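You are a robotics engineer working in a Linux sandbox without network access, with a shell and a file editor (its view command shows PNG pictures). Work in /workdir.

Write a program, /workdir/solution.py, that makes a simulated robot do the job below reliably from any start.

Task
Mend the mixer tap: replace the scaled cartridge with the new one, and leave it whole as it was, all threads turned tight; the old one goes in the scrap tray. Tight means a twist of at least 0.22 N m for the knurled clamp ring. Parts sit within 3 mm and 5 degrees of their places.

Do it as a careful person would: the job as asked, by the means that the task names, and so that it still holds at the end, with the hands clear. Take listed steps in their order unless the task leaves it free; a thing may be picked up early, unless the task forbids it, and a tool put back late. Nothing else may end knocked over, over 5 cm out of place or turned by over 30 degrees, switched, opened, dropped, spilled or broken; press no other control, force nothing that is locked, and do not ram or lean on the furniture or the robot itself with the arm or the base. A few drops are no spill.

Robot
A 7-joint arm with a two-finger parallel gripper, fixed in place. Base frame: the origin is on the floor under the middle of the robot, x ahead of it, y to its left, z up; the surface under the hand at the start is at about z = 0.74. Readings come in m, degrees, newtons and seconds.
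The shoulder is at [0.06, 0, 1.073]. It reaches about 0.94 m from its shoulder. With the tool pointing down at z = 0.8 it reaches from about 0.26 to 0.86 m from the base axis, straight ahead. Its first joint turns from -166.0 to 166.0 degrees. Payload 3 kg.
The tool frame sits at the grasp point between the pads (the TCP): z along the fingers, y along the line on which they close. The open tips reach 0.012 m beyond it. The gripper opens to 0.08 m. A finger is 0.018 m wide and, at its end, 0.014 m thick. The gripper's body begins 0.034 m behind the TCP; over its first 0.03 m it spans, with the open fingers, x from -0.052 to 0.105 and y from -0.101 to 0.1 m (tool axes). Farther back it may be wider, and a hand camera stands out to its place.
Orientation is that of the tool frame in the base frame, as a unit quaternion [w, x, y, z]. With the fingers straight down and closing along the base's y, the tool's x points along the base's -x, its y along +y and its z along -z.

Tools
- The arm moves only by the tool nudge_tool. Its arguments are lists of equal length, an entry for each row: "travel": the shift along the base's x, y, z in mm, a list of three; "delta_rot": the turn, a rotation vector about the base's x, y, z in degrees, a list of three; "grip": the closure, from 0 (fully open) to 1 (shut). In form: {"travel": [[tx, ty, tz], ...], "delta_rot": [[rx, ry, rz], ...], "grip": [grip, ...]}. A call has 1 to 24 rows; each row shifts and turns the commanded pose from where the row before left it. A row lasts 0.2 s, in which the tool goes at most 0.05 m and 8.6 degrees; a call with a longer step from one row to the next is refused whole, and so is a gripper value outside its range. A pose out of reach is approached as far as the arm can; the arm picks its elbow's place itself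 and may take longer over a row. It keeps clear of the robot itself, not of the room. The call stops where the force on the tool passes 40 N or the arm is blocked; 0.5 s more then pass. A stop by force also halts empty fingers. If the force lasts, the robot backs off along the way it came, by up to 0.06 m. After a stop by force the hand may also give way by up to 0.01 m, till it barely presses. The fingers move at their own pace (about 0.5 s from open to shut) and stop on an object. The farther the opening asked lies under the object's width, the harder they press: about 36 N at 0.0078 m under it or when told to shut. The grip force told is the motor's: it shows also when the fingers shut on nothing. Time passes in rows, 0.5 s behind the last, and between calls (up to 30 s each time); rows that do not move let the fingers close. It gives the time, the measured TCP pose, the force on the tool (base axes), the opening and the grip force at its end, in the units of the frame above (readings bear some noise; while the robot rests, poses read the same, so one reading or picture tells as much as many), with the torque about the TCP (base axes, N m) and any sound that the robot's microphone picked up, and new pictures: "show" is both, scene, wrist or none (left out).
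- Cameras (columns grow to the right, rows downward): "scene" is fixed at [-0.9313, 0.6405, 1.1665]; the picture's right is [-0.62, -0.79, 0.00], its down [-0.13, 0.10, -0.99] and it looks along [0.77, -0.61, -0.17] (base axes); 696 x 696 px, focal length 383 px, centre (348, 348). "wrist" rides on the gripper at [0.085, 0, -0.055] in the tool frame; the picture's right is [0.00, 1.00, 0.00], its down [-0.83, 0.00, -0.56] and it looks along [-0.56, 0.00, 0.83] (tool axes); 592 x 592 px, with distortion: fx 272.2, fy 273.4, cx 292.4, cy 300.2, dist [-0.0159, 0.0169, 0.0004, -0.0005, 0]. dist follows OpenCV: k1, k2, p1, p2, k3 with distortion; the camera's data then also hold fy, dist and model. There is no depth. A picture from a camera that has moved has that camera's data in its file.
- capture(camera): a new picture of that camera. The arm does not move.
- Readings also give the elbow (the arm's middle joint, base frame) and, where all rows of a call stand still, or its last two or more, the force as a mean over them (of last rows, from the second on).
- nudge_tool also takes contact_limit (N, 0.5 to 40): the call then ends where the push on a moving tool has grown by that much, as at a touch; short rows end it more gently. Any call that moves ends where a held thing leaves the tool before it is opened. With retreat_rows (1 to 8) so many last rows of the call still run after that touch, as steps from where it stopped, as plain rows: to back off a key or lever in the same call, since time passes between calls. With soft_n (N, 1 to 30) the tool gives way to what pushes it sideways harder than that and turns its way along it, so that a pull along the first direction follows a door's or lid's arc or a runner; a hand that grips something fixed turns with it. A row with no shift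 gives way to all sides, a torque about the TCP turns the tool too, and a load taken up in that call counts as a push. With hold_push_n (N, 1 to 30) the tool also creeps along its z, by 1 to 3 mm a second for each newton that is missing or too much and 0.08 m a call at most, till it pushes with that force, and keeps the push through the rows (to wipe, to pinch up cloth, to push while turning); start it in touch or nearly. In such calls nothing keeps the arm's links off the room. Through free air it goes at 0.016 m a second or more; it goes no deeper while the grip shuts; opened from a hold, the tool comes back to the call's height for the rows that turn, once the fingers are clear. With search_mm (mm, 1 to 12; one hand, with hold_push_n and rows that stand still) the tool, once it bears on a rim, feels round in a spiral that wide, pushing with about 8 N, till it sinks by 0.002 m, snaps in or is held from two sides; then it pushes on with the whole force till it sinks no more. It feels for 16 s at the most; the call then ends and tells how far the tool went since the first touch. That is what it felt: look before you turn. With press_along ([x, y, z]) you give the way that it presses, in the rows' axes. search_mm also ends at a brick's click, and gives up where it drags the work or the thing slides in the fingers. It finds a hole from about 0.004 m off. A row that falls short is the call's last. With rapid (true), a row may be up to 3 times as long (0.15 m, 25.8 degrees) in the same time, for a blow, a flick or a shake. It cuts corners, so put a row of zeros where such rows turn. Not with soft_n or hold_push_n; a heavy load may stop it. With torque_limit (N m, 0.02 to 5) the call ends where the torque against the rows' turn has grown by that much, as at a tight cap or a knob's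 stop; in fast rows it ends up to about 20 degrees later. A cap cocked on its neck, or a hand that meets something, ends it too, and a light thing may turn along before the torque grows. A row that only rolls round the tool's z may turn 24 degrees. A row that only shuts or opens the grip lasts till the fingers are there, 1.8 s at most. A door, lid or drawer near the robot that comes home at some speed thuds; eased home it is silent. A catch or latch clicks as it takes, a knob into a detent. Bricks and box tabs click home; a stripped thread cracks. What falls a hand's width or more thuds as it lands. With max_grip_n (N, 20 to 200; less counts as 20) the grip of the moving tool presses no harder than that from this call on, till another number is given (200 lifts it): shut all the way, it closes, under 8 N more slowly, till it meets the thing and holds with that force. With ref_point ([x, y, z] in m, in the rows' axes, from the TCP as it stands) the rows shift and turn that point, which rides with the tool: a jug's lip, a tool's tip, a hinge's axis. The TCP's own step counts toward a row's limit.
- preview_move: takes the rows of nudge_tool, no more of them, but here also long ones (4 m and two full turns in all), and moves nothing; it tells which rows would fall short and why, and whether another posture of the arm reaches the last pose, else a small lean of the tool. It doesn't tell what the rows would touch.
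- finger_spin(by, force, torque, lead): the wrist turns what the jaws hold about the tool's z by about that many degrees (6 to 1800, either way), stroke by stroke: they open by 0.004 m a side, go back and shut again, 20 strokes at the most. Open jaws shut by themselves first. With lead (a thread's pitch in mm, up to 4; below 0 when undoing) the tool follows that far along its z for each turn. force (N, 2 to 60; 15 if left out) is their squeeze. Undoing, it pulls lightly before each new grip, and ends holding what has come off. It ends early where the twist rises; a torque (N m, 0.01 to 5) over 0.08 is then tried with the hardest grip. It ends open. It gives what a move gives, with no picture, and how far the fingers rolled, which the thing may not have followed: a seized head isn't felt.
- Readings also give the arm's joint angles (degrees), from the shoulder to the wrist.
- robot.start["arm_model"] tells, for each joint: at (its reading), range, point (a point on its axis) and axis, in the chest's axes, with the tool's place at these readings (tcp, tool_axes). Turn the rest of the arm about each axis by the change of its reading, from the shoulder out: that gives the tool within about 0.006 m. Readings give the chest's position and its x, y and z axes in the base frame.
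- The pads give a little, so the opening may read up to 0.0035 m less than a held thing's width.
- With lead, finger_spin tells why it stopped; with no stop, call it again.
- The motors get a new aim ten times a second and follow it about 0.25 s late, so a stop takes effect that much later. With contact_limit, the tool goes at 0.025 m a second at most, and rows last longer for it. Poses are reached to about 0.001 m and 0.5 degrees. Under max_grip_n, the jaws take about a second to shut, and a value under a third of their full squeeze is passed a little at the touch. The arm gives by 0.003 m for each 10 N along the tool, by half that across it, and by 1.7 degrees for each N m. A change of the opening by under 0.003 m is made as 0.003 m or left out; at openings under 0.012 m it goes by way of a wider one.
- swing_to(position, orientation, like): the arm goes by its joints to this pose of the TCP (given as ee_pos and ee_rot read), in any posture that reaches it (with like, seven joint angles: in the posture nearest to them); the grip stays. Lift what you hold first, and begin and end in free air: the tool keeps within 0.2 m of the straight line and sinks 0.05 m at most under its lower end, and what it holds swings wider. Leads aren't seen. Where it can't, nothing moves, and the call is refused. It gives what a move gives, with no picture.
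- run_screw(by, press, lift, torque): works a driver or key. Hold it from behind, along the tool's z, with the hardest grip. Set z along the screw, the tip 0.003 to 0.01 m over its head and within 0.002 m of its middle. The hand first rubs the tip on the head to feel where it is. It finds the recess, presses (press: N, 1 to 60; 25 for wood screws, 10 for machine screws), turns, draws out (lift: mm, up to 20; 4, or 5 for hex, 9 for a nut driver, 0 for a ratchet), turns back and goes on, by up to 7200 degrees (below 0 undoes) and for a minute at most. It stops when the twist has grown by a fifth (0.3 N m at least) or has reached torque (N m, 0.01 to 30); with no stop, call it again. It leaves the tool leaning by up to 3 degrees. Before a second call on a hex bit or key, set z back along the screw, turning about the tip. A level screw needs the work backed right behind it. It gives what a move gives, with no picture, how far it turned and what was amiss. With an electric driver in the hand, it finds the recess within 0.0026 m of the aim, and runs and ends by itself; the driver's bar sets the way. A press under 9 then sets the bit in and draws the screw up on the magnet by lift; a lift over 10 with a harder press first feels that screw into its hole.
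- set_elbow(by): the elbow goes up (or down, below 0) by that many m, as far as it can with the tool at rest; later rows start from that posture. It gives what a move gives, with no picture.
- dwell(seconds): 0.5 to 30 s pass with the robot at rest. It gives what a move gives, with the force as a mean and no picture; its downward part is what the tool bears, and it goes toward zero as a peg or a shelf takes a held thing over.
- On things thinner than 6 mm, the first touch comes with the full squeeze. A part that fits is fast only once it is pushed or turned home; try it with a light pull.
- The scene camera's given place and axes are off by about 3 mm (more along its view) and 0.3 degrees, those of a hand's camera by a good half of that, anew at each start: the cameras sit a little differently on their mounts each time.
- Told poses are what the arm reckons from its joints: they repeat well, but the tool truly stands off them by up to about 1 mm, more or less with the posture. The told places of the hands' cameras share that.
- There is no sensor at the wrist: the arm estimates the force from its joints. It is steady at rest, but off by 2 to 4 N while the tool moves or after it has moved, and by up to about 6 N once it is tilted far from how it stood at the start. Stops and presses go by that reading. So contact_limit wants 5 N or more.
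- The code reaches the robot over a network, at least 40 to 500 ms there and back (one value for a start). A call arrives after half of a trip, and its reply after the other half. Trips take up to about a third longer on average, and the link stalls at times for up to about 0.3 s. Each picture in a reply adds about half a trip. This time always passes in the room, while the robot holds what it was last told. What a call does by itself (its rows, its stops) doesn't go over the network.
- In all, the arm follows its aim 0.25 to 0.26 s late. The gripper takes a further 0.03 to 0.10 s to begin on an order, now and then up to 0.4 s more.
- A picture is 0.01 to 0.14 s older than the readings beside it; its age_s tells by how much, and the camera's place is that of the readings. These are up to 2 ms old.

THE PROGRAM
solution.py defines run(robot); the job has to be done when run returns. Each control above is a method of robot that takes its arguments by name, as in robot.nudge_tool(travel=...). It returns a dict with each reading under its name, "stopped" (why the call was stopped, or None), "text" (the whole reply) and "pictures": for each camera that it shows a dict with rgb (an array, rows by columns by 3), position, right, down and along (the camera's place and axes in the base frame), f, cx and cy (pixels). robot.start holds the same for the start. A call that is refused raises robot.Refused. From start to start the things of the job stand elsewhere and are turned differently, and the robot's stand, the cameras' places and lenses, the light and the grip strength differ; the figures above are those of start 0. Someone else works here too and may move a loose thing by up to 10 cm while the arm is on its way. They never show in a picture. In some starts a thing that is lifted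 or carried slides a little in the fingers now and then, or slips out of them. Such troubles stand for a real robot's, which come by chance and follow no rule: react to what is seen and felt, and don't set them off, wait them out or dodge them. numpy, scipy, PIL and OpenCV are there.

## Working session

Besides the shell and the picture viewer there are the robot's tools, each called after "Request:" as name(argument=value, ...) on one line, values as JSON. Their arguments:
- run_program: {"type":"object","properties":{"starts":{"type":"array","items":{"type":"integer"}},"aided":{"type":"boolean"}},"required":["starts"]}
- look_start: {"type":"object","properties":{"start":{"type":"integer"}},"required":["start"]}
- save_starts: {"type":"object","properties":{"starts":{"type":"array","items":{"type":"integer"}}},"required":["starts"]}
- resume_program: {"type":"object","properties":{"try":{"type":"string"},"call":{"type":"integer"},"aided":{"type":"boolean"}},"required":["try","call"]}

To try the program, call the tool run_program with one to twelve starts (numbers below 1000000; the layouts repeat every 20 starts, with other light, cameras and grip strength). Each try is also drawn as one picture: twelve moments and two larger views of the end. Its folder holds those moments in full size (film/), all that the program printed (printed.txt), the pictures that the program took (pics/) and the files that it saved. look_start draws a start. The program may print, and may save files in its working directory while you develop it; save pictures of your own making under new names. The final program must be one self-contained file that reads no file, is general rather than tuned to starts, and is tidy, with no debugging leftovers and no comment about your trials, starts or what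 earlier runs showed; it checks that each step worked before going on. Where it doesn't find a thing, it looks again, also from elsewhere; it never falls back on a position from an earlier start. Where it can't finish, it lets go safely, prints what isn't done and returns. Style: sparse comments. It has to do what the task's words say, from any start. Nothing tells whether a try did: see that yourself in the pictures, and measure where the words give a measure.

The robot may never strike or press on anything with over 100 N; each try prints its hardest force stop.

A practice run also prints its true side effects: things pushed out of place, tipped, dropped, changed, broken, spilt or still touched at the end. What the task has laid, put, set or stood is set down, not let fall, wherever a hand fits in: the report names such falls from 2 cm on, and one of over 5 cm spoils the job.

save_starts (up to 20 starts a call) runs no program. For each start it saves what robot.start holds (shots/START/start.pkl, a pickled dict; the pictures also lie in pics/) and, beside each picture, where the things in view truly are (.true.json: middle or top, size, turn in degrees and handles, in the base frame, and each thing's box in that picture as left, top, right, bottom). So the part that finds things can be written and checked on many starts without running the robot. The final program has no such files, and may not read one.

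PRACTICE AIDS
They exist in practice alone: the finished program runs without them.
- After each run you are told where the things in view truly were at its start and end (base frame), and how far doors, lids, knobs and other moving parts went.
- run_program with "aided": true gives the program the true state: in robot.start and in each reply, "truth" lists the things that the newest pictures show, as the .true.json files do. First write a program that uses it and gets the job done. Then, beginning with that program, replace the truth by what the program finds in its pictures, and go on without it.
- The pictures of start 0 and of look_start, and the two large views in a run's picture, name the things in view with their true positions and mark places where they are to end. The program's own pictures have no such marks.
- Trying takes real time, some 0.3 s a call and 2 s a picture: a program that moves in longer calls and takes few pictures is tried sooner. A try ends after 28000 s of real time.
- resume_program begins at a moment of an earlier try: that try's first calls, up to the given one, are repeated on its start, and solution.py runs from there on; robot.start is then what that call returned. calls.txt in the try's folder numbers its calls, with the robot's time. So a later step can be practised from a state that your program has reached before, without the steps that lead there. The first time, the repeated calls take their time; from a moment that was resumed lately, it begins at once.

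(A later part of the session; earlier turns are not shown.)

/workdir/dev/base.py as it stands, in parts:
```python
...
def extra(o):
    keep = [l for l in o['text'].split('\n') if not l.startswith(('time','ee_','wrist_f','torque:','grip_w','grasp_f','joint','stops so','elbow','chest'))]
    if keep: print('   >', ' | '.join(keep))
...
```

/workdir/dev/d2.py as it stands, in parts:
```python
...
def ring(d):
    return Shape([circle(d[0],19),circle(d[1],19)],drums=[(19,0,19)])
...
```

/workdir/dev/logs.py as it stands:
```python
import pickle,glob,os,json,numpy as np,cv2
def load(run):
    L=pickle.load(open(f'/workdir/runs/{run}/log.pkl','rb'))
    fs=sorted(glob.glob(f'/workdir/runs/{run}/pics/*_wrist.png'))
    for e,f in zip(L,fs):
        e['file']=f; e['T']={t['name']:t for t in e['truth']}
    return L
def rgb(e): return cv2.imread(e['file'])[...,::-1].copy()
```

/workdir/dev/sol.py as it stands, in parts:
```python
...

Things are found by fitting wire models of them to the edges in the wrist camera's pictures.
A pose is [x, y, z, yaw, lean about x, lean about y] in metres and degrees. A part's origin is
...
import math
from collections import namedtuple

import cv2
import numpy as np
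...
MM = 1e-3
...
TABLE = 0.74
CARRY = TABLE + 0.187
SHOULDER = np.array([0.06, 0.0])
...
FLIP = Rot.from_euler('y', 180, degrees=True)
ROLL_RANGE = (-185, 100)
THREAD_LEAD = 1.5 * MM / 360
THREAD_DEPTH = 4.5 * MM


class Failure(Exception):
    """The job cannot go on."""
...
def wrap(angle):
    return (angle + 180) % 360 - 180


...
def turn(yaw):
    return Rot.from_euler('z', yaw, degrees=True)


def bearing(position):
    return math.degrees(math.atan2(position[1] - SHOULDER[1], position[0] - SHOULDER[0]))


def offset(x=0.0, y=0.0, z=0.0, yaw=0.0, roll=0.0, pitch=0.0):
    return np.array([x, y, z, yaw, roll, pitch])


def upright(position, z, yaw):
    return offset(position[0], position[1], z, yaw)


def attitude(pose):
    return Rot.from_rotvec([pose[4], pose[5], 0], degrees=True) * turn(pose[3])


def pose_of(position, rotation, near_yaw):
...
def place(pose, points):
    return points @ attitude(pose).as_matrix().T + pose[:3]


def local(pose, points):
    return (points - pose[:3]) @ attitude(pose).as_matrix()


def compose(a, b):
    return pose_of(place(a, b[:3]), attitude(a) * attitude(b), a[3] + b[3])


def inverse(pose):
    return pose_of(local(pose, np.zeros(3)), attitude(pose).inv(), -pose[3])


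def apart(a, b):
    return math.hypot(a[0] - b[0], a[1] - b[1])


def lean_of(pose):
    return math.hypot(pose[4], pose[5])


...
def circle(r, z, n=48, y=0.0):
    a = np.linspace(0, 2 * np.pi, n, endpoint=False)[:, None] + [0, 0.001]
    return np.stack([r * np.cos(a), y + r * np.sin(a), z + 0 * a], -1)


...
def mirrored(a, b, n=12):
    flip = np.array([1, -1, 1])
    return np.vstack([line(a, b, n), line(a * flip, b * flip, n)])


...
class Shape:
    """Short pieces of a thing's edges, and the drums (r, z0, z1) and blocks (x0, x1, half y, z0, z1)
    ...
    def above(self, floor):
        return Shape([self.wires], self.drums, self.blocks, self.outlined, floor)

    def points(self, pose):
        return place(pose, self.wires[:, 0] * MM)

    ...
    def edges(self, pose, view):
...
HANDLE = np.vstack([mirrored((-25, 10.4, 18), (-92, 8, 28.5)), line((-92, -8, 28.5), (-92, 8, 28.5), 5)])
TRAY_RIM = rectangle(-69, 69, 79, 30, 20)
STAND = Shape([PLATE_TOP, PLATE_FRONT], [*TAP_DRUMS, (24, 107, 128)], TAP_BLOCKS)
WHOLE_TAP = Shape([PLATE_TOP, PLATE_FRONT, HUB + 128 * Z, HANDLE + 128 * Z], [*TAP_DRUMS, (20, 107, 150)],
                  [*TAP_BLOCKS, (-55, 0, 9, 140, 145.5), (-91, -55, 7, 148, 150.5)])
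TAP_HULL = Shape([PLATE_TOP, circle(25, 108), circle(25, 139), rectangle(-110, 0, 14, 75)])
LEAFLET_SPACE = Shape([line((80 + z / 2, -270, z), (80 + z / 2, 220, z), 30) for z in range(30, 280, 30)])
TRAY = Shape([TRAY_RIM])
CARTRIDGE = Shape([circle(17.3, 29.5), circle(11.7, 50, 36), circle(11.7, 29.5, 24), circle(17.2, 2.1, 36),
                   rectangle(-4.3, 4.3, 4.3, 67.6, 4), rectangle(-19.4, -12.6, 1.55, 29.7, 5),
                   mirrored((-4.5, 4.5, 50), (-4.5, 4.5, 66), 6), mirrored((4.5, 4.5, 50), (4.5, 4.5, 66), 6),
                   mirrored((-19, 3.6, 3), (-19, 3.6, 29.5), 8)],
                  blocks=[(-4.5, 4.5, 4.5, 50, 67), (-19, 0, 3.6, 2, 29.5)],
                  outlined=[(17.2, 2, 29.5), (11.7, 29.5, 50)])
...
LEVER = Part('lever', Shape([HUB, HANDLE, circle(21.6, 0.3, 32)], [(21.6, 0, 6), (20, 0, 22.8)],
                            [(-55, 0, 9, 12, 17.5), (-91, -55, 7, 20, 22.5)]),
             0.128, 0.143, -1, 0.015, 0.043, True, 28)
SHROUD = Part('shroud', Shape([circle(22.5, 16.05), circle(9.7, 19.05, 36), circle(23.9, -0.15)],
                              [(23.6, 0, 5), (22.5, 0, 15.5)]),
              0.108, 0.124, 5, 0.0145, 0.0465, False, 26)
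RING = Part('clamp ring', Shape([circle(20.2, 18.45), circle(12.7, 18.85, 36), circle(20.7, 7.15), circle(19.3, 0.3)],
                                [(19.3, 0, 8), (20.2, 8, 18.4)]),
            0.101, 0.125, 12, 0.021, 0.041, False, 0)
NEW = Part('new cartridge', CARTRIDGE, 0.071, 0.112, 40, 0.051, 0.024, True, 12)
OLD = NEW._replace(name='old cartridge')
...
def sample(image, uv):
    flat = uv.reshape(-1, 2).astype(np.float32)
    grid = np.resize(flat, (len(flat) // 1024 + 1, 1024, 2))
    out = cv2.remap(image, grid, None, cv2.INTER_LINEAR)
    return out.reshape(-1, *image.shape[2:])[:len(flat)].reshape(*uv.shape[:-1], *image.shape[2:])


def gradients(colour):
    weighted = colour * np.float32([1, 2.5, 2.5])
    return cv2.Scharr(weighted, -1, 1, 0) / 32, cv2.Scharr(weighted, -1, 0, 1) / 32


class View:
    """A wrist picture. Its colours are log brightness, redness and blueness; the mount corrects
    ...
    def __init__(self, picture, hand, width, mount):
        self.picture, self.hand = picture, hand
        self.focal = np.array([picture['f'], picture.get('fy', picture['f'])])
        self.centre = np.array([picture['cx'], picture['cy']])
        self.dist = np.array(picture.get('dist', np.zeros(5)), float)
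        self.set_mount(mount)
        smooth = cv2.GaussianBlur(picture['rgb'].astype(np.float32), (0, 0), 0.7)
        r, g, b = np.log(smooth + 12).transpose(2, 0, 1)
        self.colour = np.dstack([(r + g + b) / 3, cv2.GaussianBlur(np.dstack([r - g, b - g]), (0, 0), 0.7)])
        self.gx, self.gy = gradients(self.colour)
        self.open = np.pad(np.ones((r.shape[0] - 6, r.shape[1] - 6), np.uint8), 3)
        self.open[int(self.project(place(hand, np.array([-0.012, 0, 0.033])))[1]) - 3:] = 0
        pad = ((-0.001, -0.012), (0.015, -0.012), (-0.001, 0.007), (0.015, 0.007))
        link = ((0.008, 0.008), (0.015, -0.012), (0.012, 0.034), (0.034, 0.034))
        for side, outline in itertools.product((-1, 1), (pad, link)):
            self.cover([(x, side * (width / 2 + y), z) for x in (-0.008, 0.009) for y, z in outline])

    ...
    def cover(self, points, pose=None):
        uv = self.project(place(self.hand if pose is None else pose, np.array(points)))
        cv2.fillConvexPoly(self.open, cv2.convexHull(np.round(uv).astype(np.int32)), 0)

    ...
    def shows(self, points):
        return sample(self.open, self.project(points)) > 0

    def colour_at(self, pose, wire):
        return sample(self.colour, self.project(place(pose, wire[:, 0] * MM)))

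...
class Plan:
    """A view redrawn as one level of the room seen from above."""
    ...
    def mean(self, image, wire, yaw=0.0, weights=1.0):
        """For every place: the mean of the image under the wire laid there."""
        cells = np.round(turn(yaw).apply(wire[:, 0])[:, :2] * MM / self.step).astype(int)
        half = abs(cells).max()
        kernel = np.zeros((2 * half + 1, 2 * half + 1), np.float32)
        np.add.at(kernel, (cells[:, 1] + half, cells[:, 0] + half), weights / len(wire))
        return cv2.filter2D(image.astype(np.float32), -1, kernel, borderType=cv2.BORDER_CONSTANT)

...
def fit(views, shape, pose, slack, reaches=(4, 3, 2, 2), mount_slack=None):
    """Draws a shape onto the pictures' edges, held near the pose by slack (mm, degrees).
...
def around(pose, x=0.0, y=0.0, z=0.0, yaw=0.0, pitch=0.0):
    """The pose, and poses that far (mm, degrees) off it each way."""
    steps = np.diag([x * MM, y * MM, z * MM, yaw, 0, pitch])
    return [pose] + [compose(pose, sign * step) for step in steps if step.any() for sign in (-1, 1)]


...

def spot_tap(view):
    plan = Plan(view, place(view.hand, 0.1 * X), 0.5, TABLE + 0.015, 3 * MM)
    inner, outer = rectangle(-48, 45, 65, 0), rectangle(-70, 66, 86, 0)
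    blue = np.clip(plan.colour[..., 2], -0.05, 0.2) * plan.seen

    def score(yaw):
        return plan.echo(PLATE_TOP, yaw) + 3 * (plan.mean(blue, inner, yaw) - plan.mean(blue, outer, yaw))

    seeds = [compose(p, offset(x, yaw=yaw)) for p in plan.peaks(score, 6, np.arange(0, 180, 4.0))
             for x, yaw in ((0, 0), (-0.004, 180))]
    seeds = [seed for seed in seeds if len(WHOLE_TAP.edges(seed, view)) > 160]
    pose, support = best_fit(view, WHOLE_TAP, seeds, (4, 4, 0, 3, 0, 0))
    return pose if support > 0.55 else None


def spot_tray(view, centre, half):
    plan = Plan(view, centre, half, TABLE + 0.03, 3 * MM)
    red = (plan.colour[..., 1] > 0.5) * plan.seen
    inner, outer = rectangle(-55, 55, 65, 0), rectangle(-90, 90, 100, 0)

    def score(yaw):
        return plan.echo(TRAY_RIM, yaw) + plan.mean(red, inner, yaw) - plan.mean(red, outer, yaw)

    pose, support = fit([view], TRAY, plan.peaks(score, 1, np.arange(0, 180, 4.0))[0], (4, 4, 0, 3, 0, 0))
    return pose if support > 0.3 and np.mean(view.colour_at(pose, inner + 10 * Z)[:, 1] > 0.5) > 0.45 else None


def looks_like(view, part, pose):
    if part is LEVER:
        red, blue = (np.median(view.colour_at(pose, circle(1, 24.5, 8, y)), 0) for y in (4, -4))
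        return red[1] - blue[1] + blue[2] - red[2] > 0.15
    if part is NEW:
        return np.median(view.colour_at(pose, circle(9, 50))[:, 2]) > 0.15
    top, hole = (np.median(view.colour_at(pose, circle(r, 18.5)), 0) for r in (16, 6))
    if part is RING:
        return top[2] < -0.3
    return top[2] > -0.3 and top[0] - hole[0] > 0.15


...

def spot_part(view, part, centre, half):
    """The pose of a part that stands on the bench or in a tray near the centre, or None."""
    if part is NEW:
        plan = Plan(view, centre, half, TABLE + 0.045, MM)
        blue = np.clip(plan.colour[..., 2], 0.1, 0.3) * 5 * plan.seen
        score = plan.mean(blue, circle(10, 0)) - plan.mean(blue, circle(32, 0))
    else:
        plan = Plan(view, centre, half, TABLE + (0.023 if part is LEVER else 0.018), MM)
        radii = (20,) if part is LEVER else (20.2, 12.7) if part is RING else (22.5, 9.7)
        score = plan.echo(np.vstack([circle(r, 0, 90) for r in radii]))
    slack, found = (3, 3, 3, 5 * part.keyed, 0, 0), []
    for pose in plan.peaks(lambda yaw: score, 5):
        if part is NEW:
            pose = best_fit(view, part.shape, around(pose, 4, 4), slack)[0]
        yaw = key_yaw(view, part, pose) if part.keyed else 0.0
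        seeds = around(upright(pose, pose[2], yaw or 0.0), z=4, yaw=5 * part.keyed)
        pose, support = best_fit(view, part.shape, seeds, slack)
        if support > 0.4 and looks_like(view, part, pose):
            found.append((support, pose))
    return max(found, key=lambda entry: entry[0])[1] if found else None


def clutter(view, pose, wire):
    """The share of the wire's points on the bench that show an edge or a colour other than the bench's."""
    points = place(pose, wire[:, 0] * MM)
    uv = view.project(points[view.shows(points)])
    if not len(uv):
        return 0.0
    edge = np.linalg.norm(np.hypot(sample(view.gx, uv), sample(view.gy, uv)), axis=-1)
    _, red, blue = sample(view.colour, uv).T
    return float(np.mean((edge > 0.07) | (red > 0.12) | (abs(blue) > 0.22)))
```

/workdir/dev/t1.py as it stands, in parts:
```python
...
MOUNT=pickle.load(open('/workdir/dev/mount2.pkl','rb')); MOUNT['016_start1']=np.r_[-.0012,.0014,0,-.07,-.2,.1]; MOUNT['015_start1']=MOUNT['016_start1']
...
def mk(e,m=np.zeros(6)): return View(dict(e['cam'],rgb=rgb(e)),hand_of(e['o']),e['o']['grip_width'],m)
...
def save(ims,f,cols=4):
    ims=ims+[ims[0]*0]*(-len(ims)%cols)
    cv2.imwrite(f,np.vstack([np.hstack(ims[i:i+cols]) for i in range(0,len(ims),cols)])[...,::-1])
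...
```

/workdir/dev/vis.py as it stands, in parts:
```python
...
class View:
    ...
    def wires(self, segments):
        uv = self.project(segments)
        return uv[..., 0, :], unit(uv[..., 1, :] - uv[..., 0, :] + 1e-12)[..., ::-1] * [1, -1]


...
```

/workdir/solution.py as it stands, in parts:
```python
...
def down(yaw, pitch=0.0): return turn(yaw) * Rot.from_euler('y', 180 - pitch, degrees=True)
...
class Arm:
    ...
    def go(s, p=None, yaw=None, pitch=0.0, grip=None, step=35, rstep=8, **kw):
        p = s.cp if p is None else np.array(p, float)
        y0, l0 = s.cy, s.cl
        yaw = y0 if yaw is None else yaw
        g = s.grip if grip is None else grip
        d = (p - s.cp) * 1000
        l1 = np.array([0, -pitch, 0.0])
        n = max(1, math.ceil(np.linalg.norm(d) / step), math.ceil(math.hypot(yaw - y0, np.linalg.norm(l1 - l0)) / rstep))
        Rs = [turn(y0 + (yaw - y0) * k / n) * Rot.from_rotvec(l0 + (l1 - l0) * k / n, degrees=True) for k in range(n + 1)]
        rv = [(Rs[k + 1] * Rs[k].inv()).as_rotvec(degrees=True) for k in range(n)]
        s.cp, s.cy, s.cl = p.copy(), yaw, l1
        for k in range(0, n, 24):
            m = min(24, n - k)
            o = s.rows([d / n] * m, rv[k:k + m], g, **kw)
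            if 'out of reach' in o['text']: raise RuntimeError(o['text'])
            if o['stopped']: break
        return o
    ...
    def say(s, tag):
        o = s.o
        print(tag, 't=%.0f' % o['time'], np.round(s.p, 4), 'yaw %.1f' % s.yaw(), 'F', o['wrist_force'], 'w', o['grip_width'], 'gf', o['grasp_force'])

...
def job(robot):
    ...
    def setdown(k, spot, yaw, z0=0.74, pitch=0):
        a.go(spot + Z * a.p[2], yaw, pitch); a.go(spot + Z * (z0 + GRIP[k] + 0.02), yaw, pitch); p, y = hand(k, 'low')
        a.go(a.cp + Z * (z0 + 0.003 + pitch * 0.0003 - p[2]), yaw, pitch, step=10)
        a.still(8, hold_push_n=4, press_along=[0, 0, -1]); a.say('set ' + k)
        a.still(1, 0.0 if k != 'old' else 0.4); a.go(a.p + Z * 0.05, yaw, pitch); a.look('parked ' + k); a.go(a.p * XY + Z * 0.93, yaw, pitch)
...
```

```bash
cd /workdir; python3 - <<'E'
s=open('dev/sol.py').read()
s=s.replace('''ROLL_RANGE = (-185, 100)
THREAD_LEAD = 1.5 * MM / 360
THREAD_DEPTH = 4.5 * MM
''','''ROLL_LOW, ROLL_HIGH = -185, 100
THREAD_LEAD = 1.5 * MM / 360
''')
s=s.replace('''TRAY = Shape([TRAY_RIM])
''','''TRAY = Shape([TRAY_RIM])
FINGERTIPS = np.vstack([mirrored((x, 36, 0), (x, 60, 0)) for x in (-12, -6, 0, 6, 12)])
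FOOTPRINT = np.vstack([circle(r, 0, 2 * r) for r in range(5, 62, 4)])
''')
s=s.replace('''def spot_tap(view):
''','''def spot_tap(view, shape, least):
''')
s=s.replace('''    seeds = [seed for seed in seeds if len(WHOLE_TAP.edges(seed, view)) > 160]
    pose, support = best_fit(view, WHOLE_TAP, seeds, (4, 4, 0, 3, 0, 0))
    return pose if support > 0.55 else None
''','''    seeds = [seed for seed in seeds if view.shows(shape.points(seed)).mean() > 0.8]
    pose, support = best_fit(view, shape, seeds, (4, 4, 0, 3, 0, 0))
    return pose if support > least else None
''')
s=s.replace('''    if part is NEW:
        return np.median(view.colour_at(pose, circle(9, 50))[:, 2]) > 0.15
''','''    if part.shape is CARTRIDGE:
        return (np.median(view.colour_at(pose, circle(9, 50))[:, 2]) > 0.12) == (part is NEW)
''')
s=s.replace('''        plan = Plan(view, centre, half, TABLE + (0.023 if part is LEVER else 0.018), MM)
        radii = (20,) if part is LEVER else (20.2, 12.7) if part is RING else (22.5, 9.7)
''','''        z, *radii = {LEVER: (23, 20), SHROUD: (18, 22.5, 9.7), RING: (18, 20.2, 12.7), OLD: (50, 11.7)}[part]
        plan = Plan(view, centre, half, TABLE + z * MM, MM)
''')
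s=s.replace("        if part is NEW:\n            pose = best_fit(view, part.shape, around(pose, 4, 4), slack)[0]","        if part.shape is CARTRIDGE:\n            pose = best_fit(view, part.shape, around(pose, 4, 4), slack)[0]")
s+='''

def clearance(hand, points):
    """How near the points come to the open hand on its way down to that pose."""
    x, y, z = local(hand, points).T
    body = [np.maximum(-0.115 - x, x - 0.055), abs(y) - 0.102, 0.033 - z]
    fingers = [abs(x) - 0.01, abs(y) - 0.062 - z / 2, -0.012 - z]
    return np.linalg.norm(np.maximum([body, fingers], 0), axis=1).min()


# ---------------------------------------------------------------- the arm

class Arm:
    def __init__(self, robot):
        self.robot, self.grip, self.mount = robot, 0.0, np.zeros(6)
        self.snapped = False
        self.note(robot.start)

    def note(self, reply):
        w, x, y, z = reply['ee_rot']
        position = np.array(reply['ee_pos'], float)
        self.reply, self.width, self.roll = reply, reply['grip_width'], reply['joint angles'][6]
        self.pose = pose_of(position, Rot.from_quat([x, y, z, w]) * FLIP, bearing(position) - self.roll)
        self.snapped |= 'snap' in str(reply.get('heard'))

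    def rows(self, travel, turns, **options):
        """Runs the rows; False if they were stopped."""
        for i in range(0, len(travel), 24):
            shifts = (np.array(travel[i:i + 24]) / MM).tolist()
            self.note(self.robot.nudge_tool(travel=shifts, delta_rot=np.array(turns[i:i + 24]).tolist(),
                                            grip=[self.grip] * len(shifts), **options))
            if 'left the tool' in str(self.reply['stopped']):
                raise Lost
            if self.reply['stopped']:
                return False
        return True

    def still(self, count=1, **options):
        return self.rows(np.zeros((count, 3)), np.zeros((count, 3)), **options)

    def look(self):
        self.still(show='wrist')
        return View(self.reply['pictures']['wrist'], self.pose, self.width, self.mount)

    def set_grip(self, grip):
        self.grip = grip
        self.still()

    def steps(self, poses):
        turns = [(attitude(b) * attitude(a).inv()).as_rotvec(degrees=True) for a, b in zip(poses, poses[1:])]
        return np.diff(np.array(poses)[:, :3], axis=0), np.array(turns)

    def go(self, goal, step=0.035, **options):
        goal = self.unwound(goal)
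        change = goal - self.pose
        count = math.ceil(max(np.linalg.norm(change[:3]) / step, np.linalg.norm(change[3:]) / 8, 1))
        return self.rows(*self.steps(np.linspace(self.pose, goal, count + 1)), **options)

    def lift(self, by, step=0.02):
        count = math.ceil(abs(by) / step)
        return self.rows([Z * by / count] * count, np.zeros((count, 3)))

    def cross(self, goal):
        """Goes up, across and down."""
        if self.pose[2] < CARRY - 0.005:
            self.lift(CARRY - self.pose[2])
        stages = [goal + offset(z=CARRY - goal[2]), goal] if goal[2] < CARRY else [goal]
        if not all(self.go(stage) for stage in stages):
            raise Failure('something is in the way of the hand')

    def twist(self, by, lead=0.0, step=12, **options):
        count = max(math.ceil(abs(by) / step), 1)
        return self.rows([Z * by * lead / count] * count, [Z * by / count] * count, **options)

    def press(self, force, count, **options):
        self.still(count, hold_push_n=force, press_along=[0, 0, -1], **options)

    def reaches(self, *poses):
        travel, turns = self.steps([self.pose, *poses])
        reply = self.robot.preview_move(travel=(travel / MM).tolist(), delta_rot=turns.tolist(),
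                                        grip=[self.grip] * len(poses))
        return 'would fall short' not in reply

    @staticmethod
    def unwound(pose):
        """The same pose, with its yaw counted so that the wrist is nearest the middle of its range."""
        middle = bearing(pose) - (ROLL_LOW + ROLL_HIGH) / 2
        return pose + offset(yaw=middle + wrap(pose[3] - middle) - pose[3])


# ---------------------------------------------------------------- the job

class Job:
    def __init__(self, robot):
        self.arm = Arm(robot)
        self.tap = self.tray = None
        self.loose = {}
        self.part = self.held = None

    # ------------------------------------------------------------ looking

    def find_tap(self):
        arm, first = self.arm, bearing(self.arm.pose)
        for swing in (None, 0, 45, 0, -45, -90, -45, 0, 45, 90):
            if swing is not None:
                heading = np.clip(first + swing, -150, 150)
                arm.cross(upright(SHOULDER + 0.47 * turn(heading).apply(X)[:2], TABLE + 0.38, heading))
            guess = spot_tap(arm.look(), WHOLE_TAP, 0.5)
            if guess is not None and 0.4 < apart(guess, SHOULDER) < 0.85:
                arm.cross(compose(upright(guess, TABLE, bearing(guess)), offset(-0.16, z=0.37)))
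                self.tap = spot_tap(arm.look(), WHOLE_TAP, 0.6)
                if self.tap is not None:
                    return
        raise Failure('the tap was not found')

    def calibrate(self):
        """Finds the tap's axis and the camera's true place together, from views all round."""
        views = []
        for roll, height in ((70, 0.21), (-15, 0.26), (-100, 0.21), (-180, 0.23), (-25, 0.19)):
            self.arm.cross(upright(self.tap, TABLE + height, bearing(self.tap) - roll))
            views.append(self.arm.look())
        self.tap, support = fit(views, WHOLE_TAP, self.tap, (3, 3, 1, 2, 0, 0), (8, 6, 4, 3, 2, 2),
                                np.array([2 * MM] * 3 + [0.25] * 3))
        if support < 0.5:
            raise Failure('the tap could not be measured')
        self.arm.mount = views[0].mount

    def look_from(self, x, y, height=0.31):
        self.arm.cross(compose(self.tap, offset(x, y, height)))
        return self.look()

    def look(self):
        """Takes a picture; a held part is measured in it and then left out of it."""
        view = self.arm.look()
        if self.part is not None:
            self.measure_held(view)
            view.cover(self.part.shape.wires[:, 0] * MM, compose(view.hand, self.held))
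        return view

    def search(self, name, spot, side):
        for x, y in ((-0.16, 0.15), (-0.2, -0.15), (-0.27, 0.1), (-0.1, 0.3), (-0.12, -0.2), (-0.04, 0)):
            pose = spot(self.look_from(x, y * side))
            if pose is not None:
                return pose
        raise Failure(f'the {name} was not found')

    def find_tray(self):
        self.tray = self.search('scrap tray', lambda view: spot_tray(view, self.tap, 0.5), -1)

    def find_part(self, part):
        self.loose[part] = self.search(part.name, lambda view: spot_part(view, part, view.eye, 0.33), 1)

    def locate(self, part):
        """Looks straight down on a loose part, and gives that view."""
        for _ in range(5):
            if part not in self.loose:
                self.find_part(part)
            last = self.loose.pop(part)
            hands = [compose(upright(last, CARRY + 0.02, self.tap[3] + yaw), offset(0.075)) for yaw in range(0, 360, 30)]
            self.arm.cross(min(hands, key=self.strain))
            view = self.look()
            pose = spot_part(view, part, last, 0.14)
            if pose is not None:
                self.loose[part] = pose
                if apart(pose, last) < 0.015:
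                    return view
        raise Failure(f'the {part.name} could not be located')

    def measure_tap(self, view):
        for reach in (3, 9):
            seeds = around(self.tap, reach, reach, 0, reach)
            pose, support = best_fit(view, STAND, seeds, (reach, reach, 0, 2, 0, 0), (reach + 1, 3, 2, 2))
            if support > 0.55:
                self.tap = pose
                return
        raise Failure('the tap is not where it was')

    def measure_held(self, view):
        part = self.part
        if abs(self.arm.width - part.width) > 0.006:
            raise Lost
        near = around(view.hand, 3, 0, 3, 6 * part.keyed)
        far = [hand for slid in around(view.hand, 7, 0, 7, 14 * part.keyed, 12) for hand in around(slid, 3, 0, 3, 0, 4)]
        for hands, least in ((near, 0.62), (near + far, 0.4)):
            seeds = [compose(hand, self.held) for hand in hands]
            pose, support = best_fit(view, part.shape, seeds, (2, 2, 2, 4 * part.keyed, 1, 1))
            if support > least:
                self.held = compose(inverse(view.hand), pose)
                return

    def seat(self, part):
        return compose(self.tap, offset(z=part.seat))

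    def on_tap(self, part):
        """How far the part on the tap is off its seat, or None if it is not there."""
        view = self.look()
        self.measure_tap(view)
        seeds = [self.seat(part) + offset(z=rise * MM) for rise in (0, 2, 4, 7, 11)]
        pose, support = best_fit(view, part.shape.above(part.sunk), seeds, (0.5, 0.5, 2, 3 * part.keyed, 0.4, 0.4))
        if support > 0.45 and looks_like(view, part, pose):
            return compose(inverse(self.seat(part)), pose)
        return None

    def inspect(self, part):
        self.arm.cross(self.seat(part) + offset(z=part.grip + 0.045))
        return self.on_tap(part)

    # ------------------------------------------------------------ choosing places

    def strain(self, hand, without=None):
        """The cost of a pose of the hand: crowded, near the arm's limits or turned far round."""
        things = [TAP_HULL.points(self.tap), LEAFLET_SPACE.points(self.tap), TRAY.points(self.tray)]
        things += [part.shape.points(pose) for part, pose in self.loose.items() if part is not without]
        roll = bearing(hand) - Arm.unwound(hand)[3]
        return (400 * max(0.025 - clearance(hand, np.vstack(things)), 0) + max(ROLL_LOW - roll, roll - ROLL_HIGH, 0) / 4
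                + 200 * max(apart(hand, SHOULDER) - 0.76, 0) + abs(wrap(hand[3] - self.tap[3])) / 400)

    def free_spot(self, part):
        view = self.look_from(-0.17, 0)
        footprint = np.vstack([FOOTPRINT, *[HANDLE * [1.1, k, 0] for k in (0.7, 1.4, 2.1, 2.8) if part is LEVER]])

        def cost(spot):
            crowding = sum(max(0.13 - apart(spot, other), 0) for other in self.loose.values())
            return (30 * clutter(view, spot, footprint) + self.strain(spot + offset(z=part.grip)) + 40 * crowding
                    + 4 * abs(apart(spot, self.tap) - 0.23))

        return min((compose(self.tap, offset(x, y, yaw=yaw)) for x in (-0.21, -0.19, -0.16)
                    for y in np.arange(-0.2, 0.21, 0.025) for yaw in (0, -60, 60)), key=cost)

    def grasp_for(self, view, part):
        pose = self.loose[part]

        def cost(hand):
            tips = clutter(view, upright(hand, pose[2], hand[3]), FINGERTIPS) * (part.shape is not CARTRIDGE)
            return self.strain(hand, part) + 10 * tips + part.keyed * abs(wrap(hand[3] - pose[3])) / 100

        yaws = range(-40, 41, 10) if part.keyed else range(0, 360, 10)
        return min((compose(pose, offset(z=part.grip, yaw=yaw)) for yaw in yaws), key=cost)

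    def over_tray(self):
        """The pose that stands the old cartridge in the tray, leaning no more than the reach asks for."""
        spot = compose(upright(self.tray, TABLE + 0.004, bearing(self.tray)), offset(-0.022))
        for pitch in (0, 10, 15, 20, 25, 35):
            hand = compose(compose(spot, offset(pitch=-pitch)), offset(z=OLD.grip))
            beyond = hand + np.r_[turn(hand[3]).apply(0.015 * X), 0, 0, 0]
            if self.arm.reaches(beyond + offset(z=CARRY - hand[2]), beyond):
                return hand
        raise Failure('the scrap tray is out of reach')

    def in_tray(self, pose):
        return bool(np.all(abs(local(self.tray, pose[:3])[:2]) < [0.055, 0.065]))

    # ------------------------------------------------------------ handling

    def shut_on(self, part):
        self.arm.set_grip(1.0)
        if abs(self.arm.width - part.width) > 0.004:
            raise Lost

    def carry(self, part, held):
        self.part, self.held = part, held
        self.arm.lift(CARRY - self.arm.pose[2])
        self.look()

    def let_go(self, grip=0.0):
        self.part = None
        self.arm.set_grip(grip)

    def sits_well(self):
        slip = place(self.held, self.part.grip * Z)
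        return lean_of(self.held) < 6 and abs(slip[0]) < 0.007 and abs(slip[2]) < 0.007

    def hand_for(self, pose):
        return compose(pose, inverse(self.held))

    def pick(self, part):
        arm = self.arm
        for _ in range(6):
            hand = self.grasp_for(self.locate(part), part)
            arm.cross(hand + offset(z=0.045))
            last, view = self.loose[part], self.look()
            pose = spot_part(view, part, last, 0.06)
            if pose is None or apart(pose, last) > 0.008 or part.keyed and abs(wrap(pose[3] - last[3])) > 12:
                continue
            pose[2] = max(pose[2], self.tap[2])
            if not part.keyed:
                pose[3] = hand[3]
            self.loose[part] = pose
            hand = upright(pose, pose[2] + part.grip, hand[3])
            arm.go(hand + offset(z=0.035))
            arm.go(hand, 0.005, contact_limit=12)
            seen, support = best_fit(self.look(), part.shape, around(pose, 3, 3), (2, 2, 1, 3 * part.keyed, 0, 0))
            if arm.pose[2] - hand[2] < 0.003 and support > 0.45 and apart(seen, hand) < 0.004:
                self.shut_on(part)
                held = compose(inverse(arm.pose), seen)
                return self.carry(part, held * [1, 0, 1, 1, 1, 1])
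        raise Failure(f'the {part.name} could not be picked up')

    def set_down(self, hand, floor):
        """Lowers the hand till the held part stands on the floor, and leaves it there."""
        def lowered(gap):
            lowest = self.part.shape.points(compose(hand, self.held))[:, 2].min()
            return hand + offset(z=floor + gap - lowest)

        self.arm.cross(lowered(0.035))
        self.look()
        self.arm.go(lowered(0.002), 0.005, contact_limit=12)
        self.arm.press(4, 8)
        left = compose(self.arm.pose, self.held)
        self.let_go(0.4 if self.part.shape is CARTRIDGE else 0.0)
        self.arm.lift(0.05)
        self.arm.grip = 0.0
        return left

    def park(self, spot):
        part = self.part
        self.loose[part] = left = self.set_down(self.hand_for(spot), spot[2])
        pose = spot_part(self.look(), part, left, 0.06)
        if pose is None:
            self.locate(part)
        else:
            self.loose[part] = pose

    def scrap(self):
        """Stands the held old cartridge in the scrap tray; False if it did not end there."""
        for _ in range(4):
            hand, last = self.over_tray(), self.tray
            self.arm.cross(hand + offset(z=CARRY - hand[2]))
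            self.tray = spot_tray(self.look(), last, 0.25)
            if self.tray is None:
                self.find_tray()
            if apart(self.tray, last) < 0.01:
                break
        self.loose[OLD] = self.set_down(hand, TABLE + 0.004)
        self.arm.lift(CARRY - self.arm.pose[2])
        self.tray = spot_tray(self.look(), self.tray, 0.25)
        if self.tray is None:
            self.find_tray()
        return self.in_tray(self.loose[OLD])

    # ------------------------------------------------------------ work on the tap

    def grasp_on_tap(self, part, off):
        hand = self.seat(part) + offset(z=off[2] + part.grip)
        self.arm.go(hand, 0.005, contact_limit=15) or self.arm.go(hand, 0.005, contact_limit=20)
        if self.arm.pose[2] - hand[2] > 0.004:
            raise Lost
        self.shut_on(part)

    def regrip_ring(self, roll):
        """Takes a fresh, centred hold on the ring at that roll of the wrist; gives its height over its seat."""
        arm = self.arm
        self.let_go(0.25)
        arm.twist(arm.roll - roll, step=22)
        off = self.on_tap(RING)
        if off is None:
            raise Lost
        arm.go(upright(self.tap, self.seat(RING)[2] + off[2] + RING.grip, arm.pose[3]), 0.005)
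        self.shut_on(RING)
        return off[2]

    def unscrew(self):
        arm = self.arm
        for _ in range(9):
            rise = self.regrip_ring(ROLL_HIGH)
            arm.twist(arm.roll - ROLL_LOW, THREAD_LEAD)
            if rise > 0.002:
                before = arm.pose[2]
                arm.lift(0.005, 0.002)
                if arm.pose[2] - before > 0.0035:
                    return
                arm.lift(-0.005)
        raise Failure('the clamp ring does not come off')

    def is_tight(self):
        """Turns on slowly and feels the twist: the pads slip on a tight ring."""
        twists = []
        for _ in range(8):
            self.arm.twist(-5)
            twists.append(self.arm.reply['torque'][2])
        return np.mean(sorted(twists)[-3:]) > 0.38 and np.mean(twists) > 0.2

    def screw_down(self):
        arm = self.arm
        for _ in range(12):
            rise = self.regrip_ring(ROLL_LOW)
            stroke = arm.roll - (ROLL_HIGH - 40)
            if rise > 0.0038:
                arm.twist(stroke, hold_push_n=5)
            elif (not arm.twist(stroke, THREAD_LEAD, torque_limit=0.3) or rise < 0.0005) and rise < 0.0018:
                if self.is_tight():
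                    arm.twist(2)
                    return True
        return False

    def take_off(self, part, off):
        if part is RING:
            self.arm.go(self.seat(part) + offset(z=off[2] + part.grip), 0.005, contact_limit=15)
            self.unscrew()
        else:
            self.grasp_on_tap(part, off)
        self.arm.lift(0.02, 0.005)
        self.carry(part, offset(z=-part.grip))

    def align(self, strict):
        """Brings the held part just over its place; False if strict and it has slid too far in the fingers."""
        arm, part = self.arm, self.part
        goal = self.hand_for(self.tap + offset(z=part.poised))
        arm.cross(goal + offset(z=max(CARRY - goal[2], 0.01)))
        for gap in (0.012, 0, 0, 0, 0, None):
            self.measure_tap(self.look())
            if strict and not self.sits_well():
                return False
            goal = self.hand_for(self.tap + offset(z=part.poised))
            miss = compose(arm.pose, self.held) - self.tap - offset(z=part.poised)
            if gap is None or math.hypot(*miss[:2]) < 0.35 * MM and abs(miss[2]) < 2 * MM and abs(wrap(miss[3])) < 1:
                return True
            # Coming from above each time keeps the joints' friction the same.
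            arm.go(goal + offset(z=0.008 + gap), 0.01)
            arm.lift(-0.008, 0.004)

    def insert(self, strict):
        """Lets the held part sink into its place under a light push; False if it does not."""
        arm, part = self.arm, self.part

        def sunk():
            return compose(arm.pose, self.held)[2] - self.seat(part)[2] < (0.0062 if part is RING else 0.005)

        for _ in range(3):
            if not self.align(strict):
                return False
            arm.press(7, 24 if part is NEW else 14, soft_n=5)
            if not sunk():
                arm.press(10, 4, search_mm=3)
            if sunk():
                self.part = None
                return True
        return False

    def push_home(self, part, force):
        self.arm.press(force, 16, soft_n=5)
        self.arm.press(2, 10, soft_n=3)

    def is_home(self, part):
        self.let_go()
        self.arm.lift(0.035)
        self.arm.go(self.seat(part) + offset(z=part.grip + 0.045))
        off = self.on_tap(part)
        return off is not None and off[2] < 0.001 and abs(off[3]) < 4

    # ------------------------------------------------------------ steps

    def prepare(self):
        self.find_tap()
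        self.calibrate()
        self.find_tray()
        self.find_part(NEW)

    def remove(self, part):
        for _ in range(5):
            try:
                spot = None if part is OLD else self.free_spot(part)
                off = self.inspect(part)
                if off is not None:
                    self.take_off(part, off)
                else:
                    self.locate(part)
                    if part is not OLD or self.in_tray(self.loose[OLD]):
                        return
                    self.pick(part)
                if part is not OLD:
                    return self.park(spot)
                if self.scrap():
                    return
            except Lost:
                self.let_go()
        raise Failure(f'the {part.name} could not be removed')

    def install(self, part):
        off = None
        for attempt in range(7):
            try:
                self.arm.snapped = False
                if off is None:
                    self.pick(part)
                    if not self.insert(strict=attempt < 3):
                        self.park(self.loose[part])
                        continue
                    del self.loose[part]
                elif part is RING:
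                    self.arm.go(self.seat(part) + offset(z=off[2] + part.grip), 0.005, contact_limit=15)
                else:
                    self.grasp_on_tap(part, off)
                if part is RING:
                    fast = self.screw_down()
                else:
                    self.push_home(part, part.push if off is None else min(part.push + 4, 30))
                    fast = self.arm.snapped or part is NEW or off is not None
                if self.is_home(part) and fast:
                    return
            except Lost:
                self.let_go()
            off = self.inspect(part)
        raise Failure(f'the {part.name} could not be fitted')

    def withdraw(self):
        """Puts down what is held, if it can, and takes the hand clear."""
        if self.part is not None:
            try:
                self.park(self.free_spot(self.part))
            except (Failure, Lost):
                pass
        self.let_go()
        self.arm.lift(max(TABLE + 0.3 - self.arm.pose[2], 0.01))


def run(robot):
    job = Job(robot)
    steps = [('find the tap, the scrap tray and the new cartridge', job.prepare)]
    steps += [(f'remove the {part.name}', partial(job.remove, part)) for part in (LEVER, SHROUD, RING, OLD)]
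    steps += [(f'fit the {part.name}', partial(job.install, part)) for part in (NEW, RING, SHROUD, LEVER)]
    try:
        while steps:
            steps[0][1]()
            steps.pop(0)
        print('The tap is mended.')
    except (Failure, robot.Refused) as trouble:
        print(f'Stopped: {trouble}. Not done: {"; ".join(name for name, _ in steps)}.')
    try:
        job.withdraw()
    except (Lost, robot.Refused) as trouble:
        print(f'The hand could not be taken clear: {trouble}')
'''
s=s.replace("from collections import namedtuple\n","from collections import namedtuple\nfrom functools import partial\n")
open('dev/sol.py','w').write(s)
E
cat > dev/hook.py <<'E'


# ================================================================ DEV HOOK
import pickle as _pk, sys as _sys, traceback as _tb
_LOG = []; _depth = [0]; _job = [None]; _last = [0]
def _f(v):
    if isinstance(v, Part): return v.name
    if isinstance(v, np.ndarray) and v.shape == (6,): return '[%.1f %.1f %.1f y%.1f %.1f %.1f]' % (*(v[:3] * 1000), *v[3:])
    if isinstance(v, (float, np.floating)): return '%.4f' % v
    if isinstance(v, View): return 'view'
    if callable(v) or isinstance(v, Shape): return '.'
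    return str(v)
def _p(*a): print('%6.1f' % _job[0].arm.reply['time'], ' ' * _depth[0] + ' '.join(map(str, a)))
_bf = best_fit
def best_fit(*a, **k):
    r = _bf(*a, **k); _last[0] = r[1]; return r
_look0 = Arm.look
def _look(self):
    v = _look0(self); j = _job[0]; fr = _sys._getframe(1); names = []
    while fr and len(names) < 12:
        if fr.f_code.co_name not in ('w', 'look', '<lambda>'): names.append(fr.f_code.co_name)
        fr = fr.f_back
    o = self.reply
    _LOG.append(dict(tag='/'.join(names[:3]), o={k: x for k, x in o.items() if k not in ('pictures', 'truth', 'text')}, cam={k: x for k, x in o['pictures']['wrist'].items() if k != 'rgb'},
                     truth=o.get('truth', []), mount=self.mount, tap=j.tap, held=j.held, part=j.part and j.part.name, loose={p.name: q for p, q in j.loose.items()}, tray=j.tray))
    _pk.dump(_LOG, open('log.pkl', 'wb')); return v
Arm.look = _look
_note0 = Arm.note
def _note(self, reply):
    _note0(self, reply)
    if _job[0] and (reply['stopped'] or reply.get('heard') or 'out of reach' in reply['text']): _p('!', str(reply['stopped'])[:70], reply.get('heard'), 'OUT OF REACH' * ('out of reach' in reply['text']), _f(self.pose), reply['wrist_force'])
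Arm.note = _note
def _wrap(cls, name, pre=False, extra=lambda s: ''):
    f = getattr(cls, name) if cls else globals()[name]
    def w(*a, **k):
        args = ' '.join(_f(x) for x in a[1:]) + ''.join(' %s=%s' % (n, x) for n, x in k.items() if n != 'press_along')
        if pre: _p(name, args)
        _depth[0] += pre
        try: r = f(*a, **k)
        except Exception as e:
            _depth[0] -= pre; _p(name, 'raised', repr(e), 'w', _job[0].arm.width); raise
        _depth[0] -= pre
        if not pre or r is not None or extra(a[0]): _p(name, '' if pre else args, '->', _f(r), extra(a[0]))
        return r
    if cls: setattr(cls, name, w)
    else: globals()[name] = w
_sup = lambda s: 'sup %.2f #%d' % (_last[0], len(_LOG))
for _n in ('remove', 'install', 'pick', 'park', 'scrap', 'take_off', 'insert', 'screw_down', 'find_tap', 'find_part', 'withdraw'): _wrap(Job, _n, True)
for _n in ('spot_tap', 'spot_part', 'spot_tray'): _wrap(None, _n, False, lambda s: '#%d' % len(_LOG))
for _n in ('free_spot', 'grasp_for', 'over_tray', 'set_down', 'is_home', 'in_tray'): _wrap(Job, _n)
_wrap(Job, 'on_tap', False, lambda s: _sup(s) + ' tap ' + _f(s.tap))
_wrap(Job, 'calibrate', False, lambda s: _f(s.tap) + ' mount ' + _f(s.arm.mount))
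_wrap(Job, 'measure_held', False, lambda s: _f(s.held) + _sup(s) + ' w %.4f' % s.arm.width)
_wrap(Job, 'align', False, lambda s: 'miss ' + _f(compose(inverse(s.tap + offset(z=s.part.poised)), compose(s.arm.pose, s.held))))
_wrap(Job, 'shut_on', False, lambda s: 'w %.4f gf %.1f' % (s.arm.width, s.arm.reply['grasp_force']))
_wrap(Arm, 'press', False, lambda s: 'F %s ' % s.reply['wrist_force'] + (_f(compose(inverse(_job[0].tap), compose(s.pose, _job[0].held)))))
_tw = []
_twist0 = Arm.twist
def _twist(self, by, *a, **k):
    y = self.pose[3]; r = _twist0(self, by, *a, **k)
    if by == -5: _tw.append(self.reply['torque'][2])
    elif self.grip == 1: _p('twist %.0f of %.0f' % (self.pose[3] - y, by), 'F', self.reply['wrist_force'], 'T', self.reply['torque'][2])
    return r
Arm.twist = _twist
_wrap(Job, 'is_tight', False, lambda s: str(_tw[-8:]))
_init0 = Job.__init__
def _init(self, robot):
    _init0(self, robot); _job[0] = self
Job.__init__ = _init
_run0 = run
def run(robot):
    try: _run0(robot)
    except Exception: _tb.print_exc(file=_sys.stdout)
    print('END t=%.0f pics=%d' % (_job[0].arm.reply['time'], len(_LOG)))
    print(' ' * 3000)
E
cat > dev/build.sh <<'E'
cd /workdir; cat dev/sol.py dev/hook.py > solution.py; python3 -c "import solution"
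E
sh dev/build.sh
cd dev; cat > t9.py <<'E'
from t1 import *
P=dict(lever=LEVER,shroud=SHROUD,ring=RING,new=NEW,old=OLD)
ims=[]
for run in list(MOUNT)[:4]:
    L=load(run); T={}
    v=mk(L[1]); p=spot_tap(v,WHOLE_TAP,.6); vs=[mk(e) for e in L[4:9]]
    tap,s=fit(vs,WHOLE_TAP,p,(3,3,1,2,0,0),(8,6,4,3,2,2),np.array([2*MM]*3+[.25]*3)); m=vs[0].mount; tap0=tap
    for i,e in enumerate(L):
        k=e['tag'].split()
        if k[0] in('on','fitted') or e['tag']=='aligned new':
            v=mk(e,m); tap,ss=best_fit(v,STAND,around(tap,3,3,0,3),(2,2,0,2,0,0)); out=[]
            for n,part in P.items():
                seat=compose(tap,offset(z=part.seat)); q,s=best_fit(v,part.shape.above(part.sunk),[seat+offset(z=z*MM) for z in (0,2,4,7,11)],(.5,.5,2,3*part.keyed,.4,.4))
                out.append('%s %.2f%s'%(n,s,'*' if looks_like(v,part,q) else ' '))
            print(run[4:],e['tag'].ljust(14),*out)
    for i in (1,27):
        v=mk(L[i],m); edge=np.linalg.norm(np.hypot(v.gx,v.gy),axis=-1); _,red,blue=np.moveaxis(v.colour,-1,0)
        im=v.picture['rgb'].copy(); im[edge>0.07]=(0,255,0); im[(red>0.12)|(abs(blue)>0.22),0]=255; ims.append(cv2.resize(im,(480,480)))
save(ims,'/tmp/a.png')
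E
python3 t9.py | sort -k2,3 -s
```

```text
start3 aligned new    lever 0.25  shroud 0.20  ring 0.25  new 0.32* old 0.32 
start5 aligned new    lever 0.21  shroud 0.20  ring 0.28  new 0.23* old 0.23 
start9 aligned new    lever 0.26  shroud 0.22  ring 0.32  new 0.30* old 0.30 
start12 aligned new    lever 0.25  shroud 0.17  ring 0.26  new 0.21* old 0.21 
start5 fitted lever   lever 0.82* shroud 0.21  ring 0.14  new 0.15  old 0.15*
start9 fitted lever   lever 0.60* shroud 0.26* ring 0.23  new 0.21  old 0.21*
start12 fitted lever   lever 0.75* shroud 0.25  ring 0.17  new 0.18  old 0.18*
start3 fitted new     lever 0.17  shroud 0.18  ring 0.36  new 0.65* old 0.65 
start5 fitted new     lever 0.18* shroud 0.21  ring 0.35  new 0.69* old 0.69 
start9 fitted new     lever 0.16  shroud 0.19  ring 0.38  new 0.62* old 0.62 
start12 fitted new     lever 0.16* shroud 0.19  ring 0.34  new 0.66* old 0.66 
start3 fitted ring    lever 0.21  shroud 0.32* ring 0.80* new 0.56* old 0.56 
start5 fitted ring    lever 0.19  shroud 0.31* ring 0.82* new 0.57* old 0.57 
start9 fitted ring    lever 0.22  shroud 0.33  ring 0.77* new 0.51* old 0.51 
start12 fitted ring    lever 0.19  shroud 0.32  ring 0.75* new 0.69* old 0.69 
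start5 fitted shroud  lever 0.18  shroud 0.73* ring 0.31  new 0.35  old 0.35*
start9 fitted shroud  lever 0.23  shroud 0.77* ring 0.31  new 0.34  old 0.34*
start12 fitted shroud  lever 0.16* shroud 0.78* ring 0.28  new 0.34  old 0.34*
start3 on tap lever   lever 0.85* shroud 0.27* ring 0.22  new 0.22  old 0.22*
start3 on tap shroud  lever 0.18  shroud 0.75* ring 0.31  new 0.40  old 0.40*
start3 on tap ring    lever 0.16  shroud 0.29  ring 0.78* new 0.62  old 0.62*
start3 on tap old     lever 0.15* shroud 0.25  ring 0.40  new 0.63  old 0.63*
start5 on tap lever   lever 0.82* shroud 0.22* ring 0.21  new 0.14  old 0.14*
start5 on tap shroud  lever 0.18* shroud 0.71* ring 0.29  new 0.39  old 0.39*
start5 on tap ring    lever 0.16  shroud 0.30* ring 0.75* new 0.71  old 0.71*
start5 on tap old     lever 0.17* shroud 0.17* ring 0.39  new 0.67  old 0.67*
start9 on tap lever   lever 0.76* shroud 0.26* ring 0.21  new 0.19  old 0.19*
start9 on tap shroud  lever 0.21  shroud 0.75* ring 0.32  new 0.34  old 0.34*
start9 on tap ring    lever 0.19  shroud 0.24  ring 0.70* new 0.61  old 0.61*
start9 on tap old     lever 0.20  shroud 0.22  ring 0.40  new 0.57  old 0.57*
start12 on tap lever   lever 0.78* shroud 0.25* ring 0.20  new 0.16  old 0.16*
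start12 on tap shroud  lever 0.16* shroud 0.80* ring 0.34  new 0.40  old 0.40*
start12 on tap ring    lever 0.16* shroud 0.31  ring 0.71* new 0.65  old 0.65*
start12 on tap old     lever 0.14  shroud 0.25* ring 0.37  new 0.62  old 0.62*
```

View /tmp/a.png

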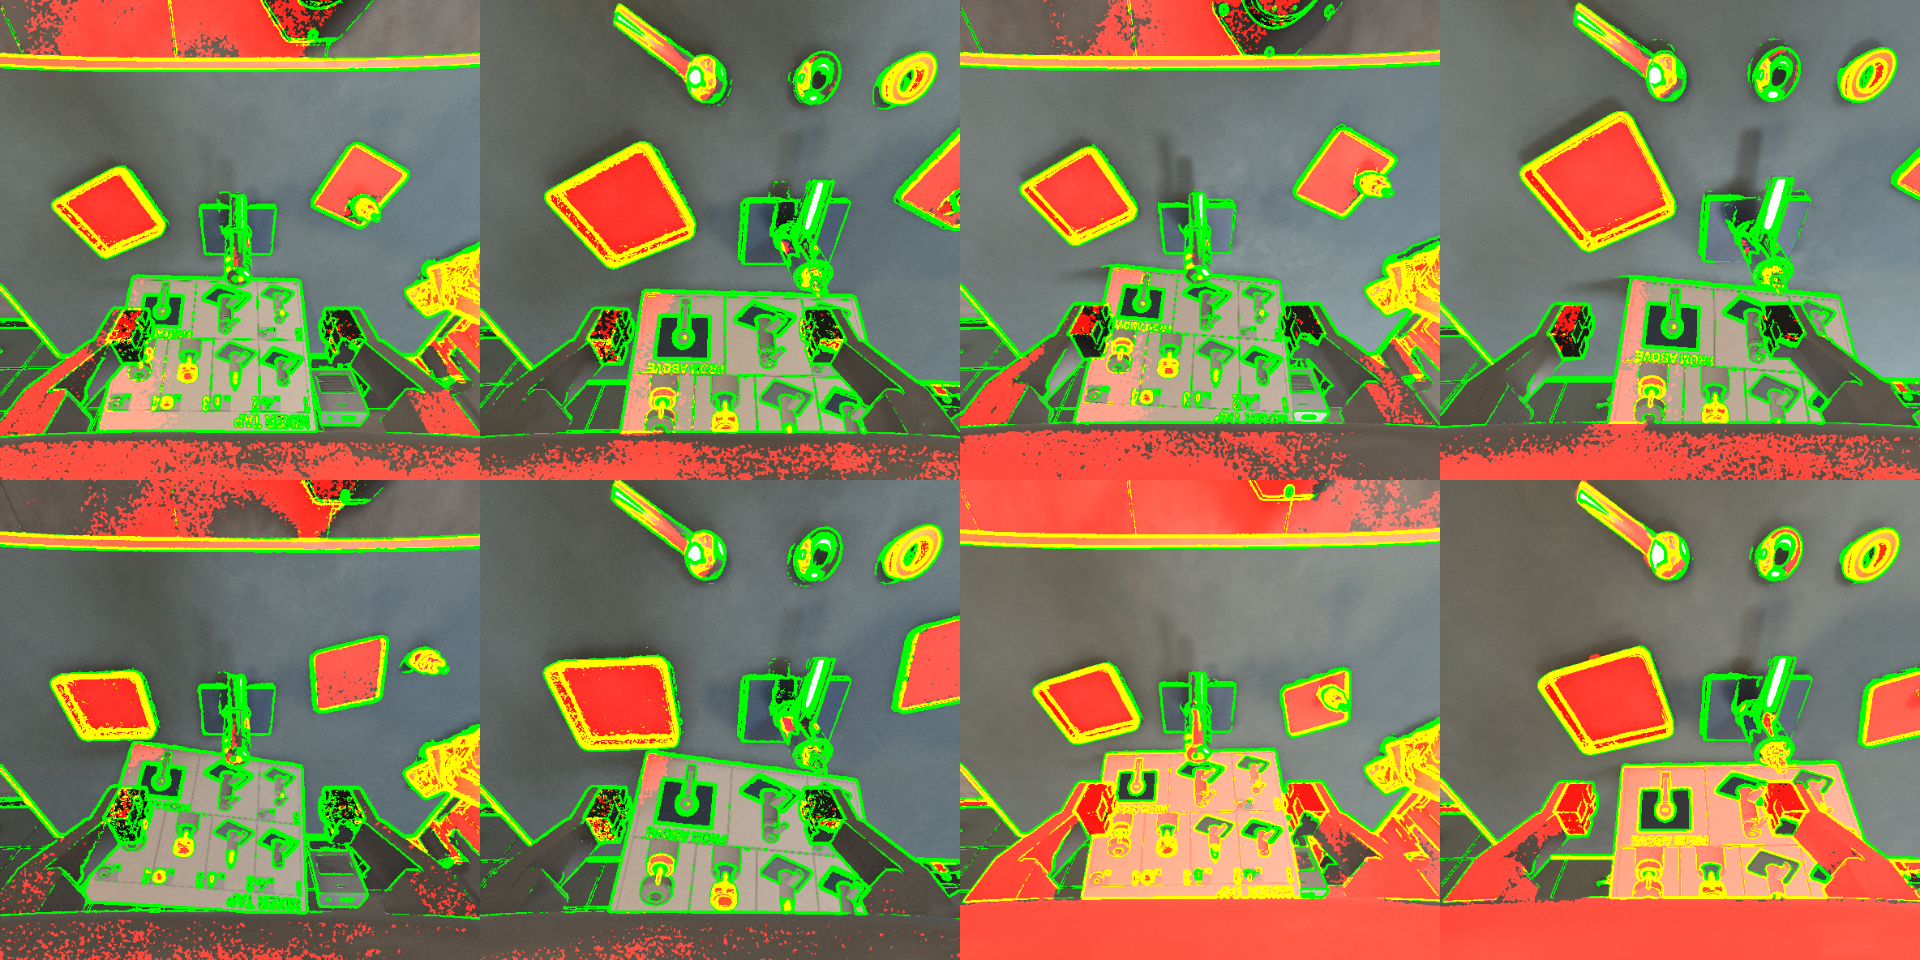

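```bash
cd /workdir; python3 - <<'E'
s=open('dev/sol.py').read()
s=s.replace('''    _, red, blue = sample(view.colour, uv).T
    return float(np.mean((edge > 0.07) | (red > 0.12) | (abs(blue) > 0.22)))
''','''    tint = np.linalg.norm(sample(view.colour, uv)[:, 1:] - view.backdrop[1:], axis=-1)
    return float(np.mean((edge > 0.07) | (tint > 0.17)))
''')
s=s.replace('''        self.gx, self.gy = gradients(self.colour)
        self.open''','''        self.gx, self.gy = gradients(self.colour)
        self.backdrop = np.median(self.colour[:len(r) // 2:4, ::4], (0, 1))
        self.open''')
open('dev/sol.py','w').write(s)
E
sh dev/build.sh
```

```text
(no output)
```

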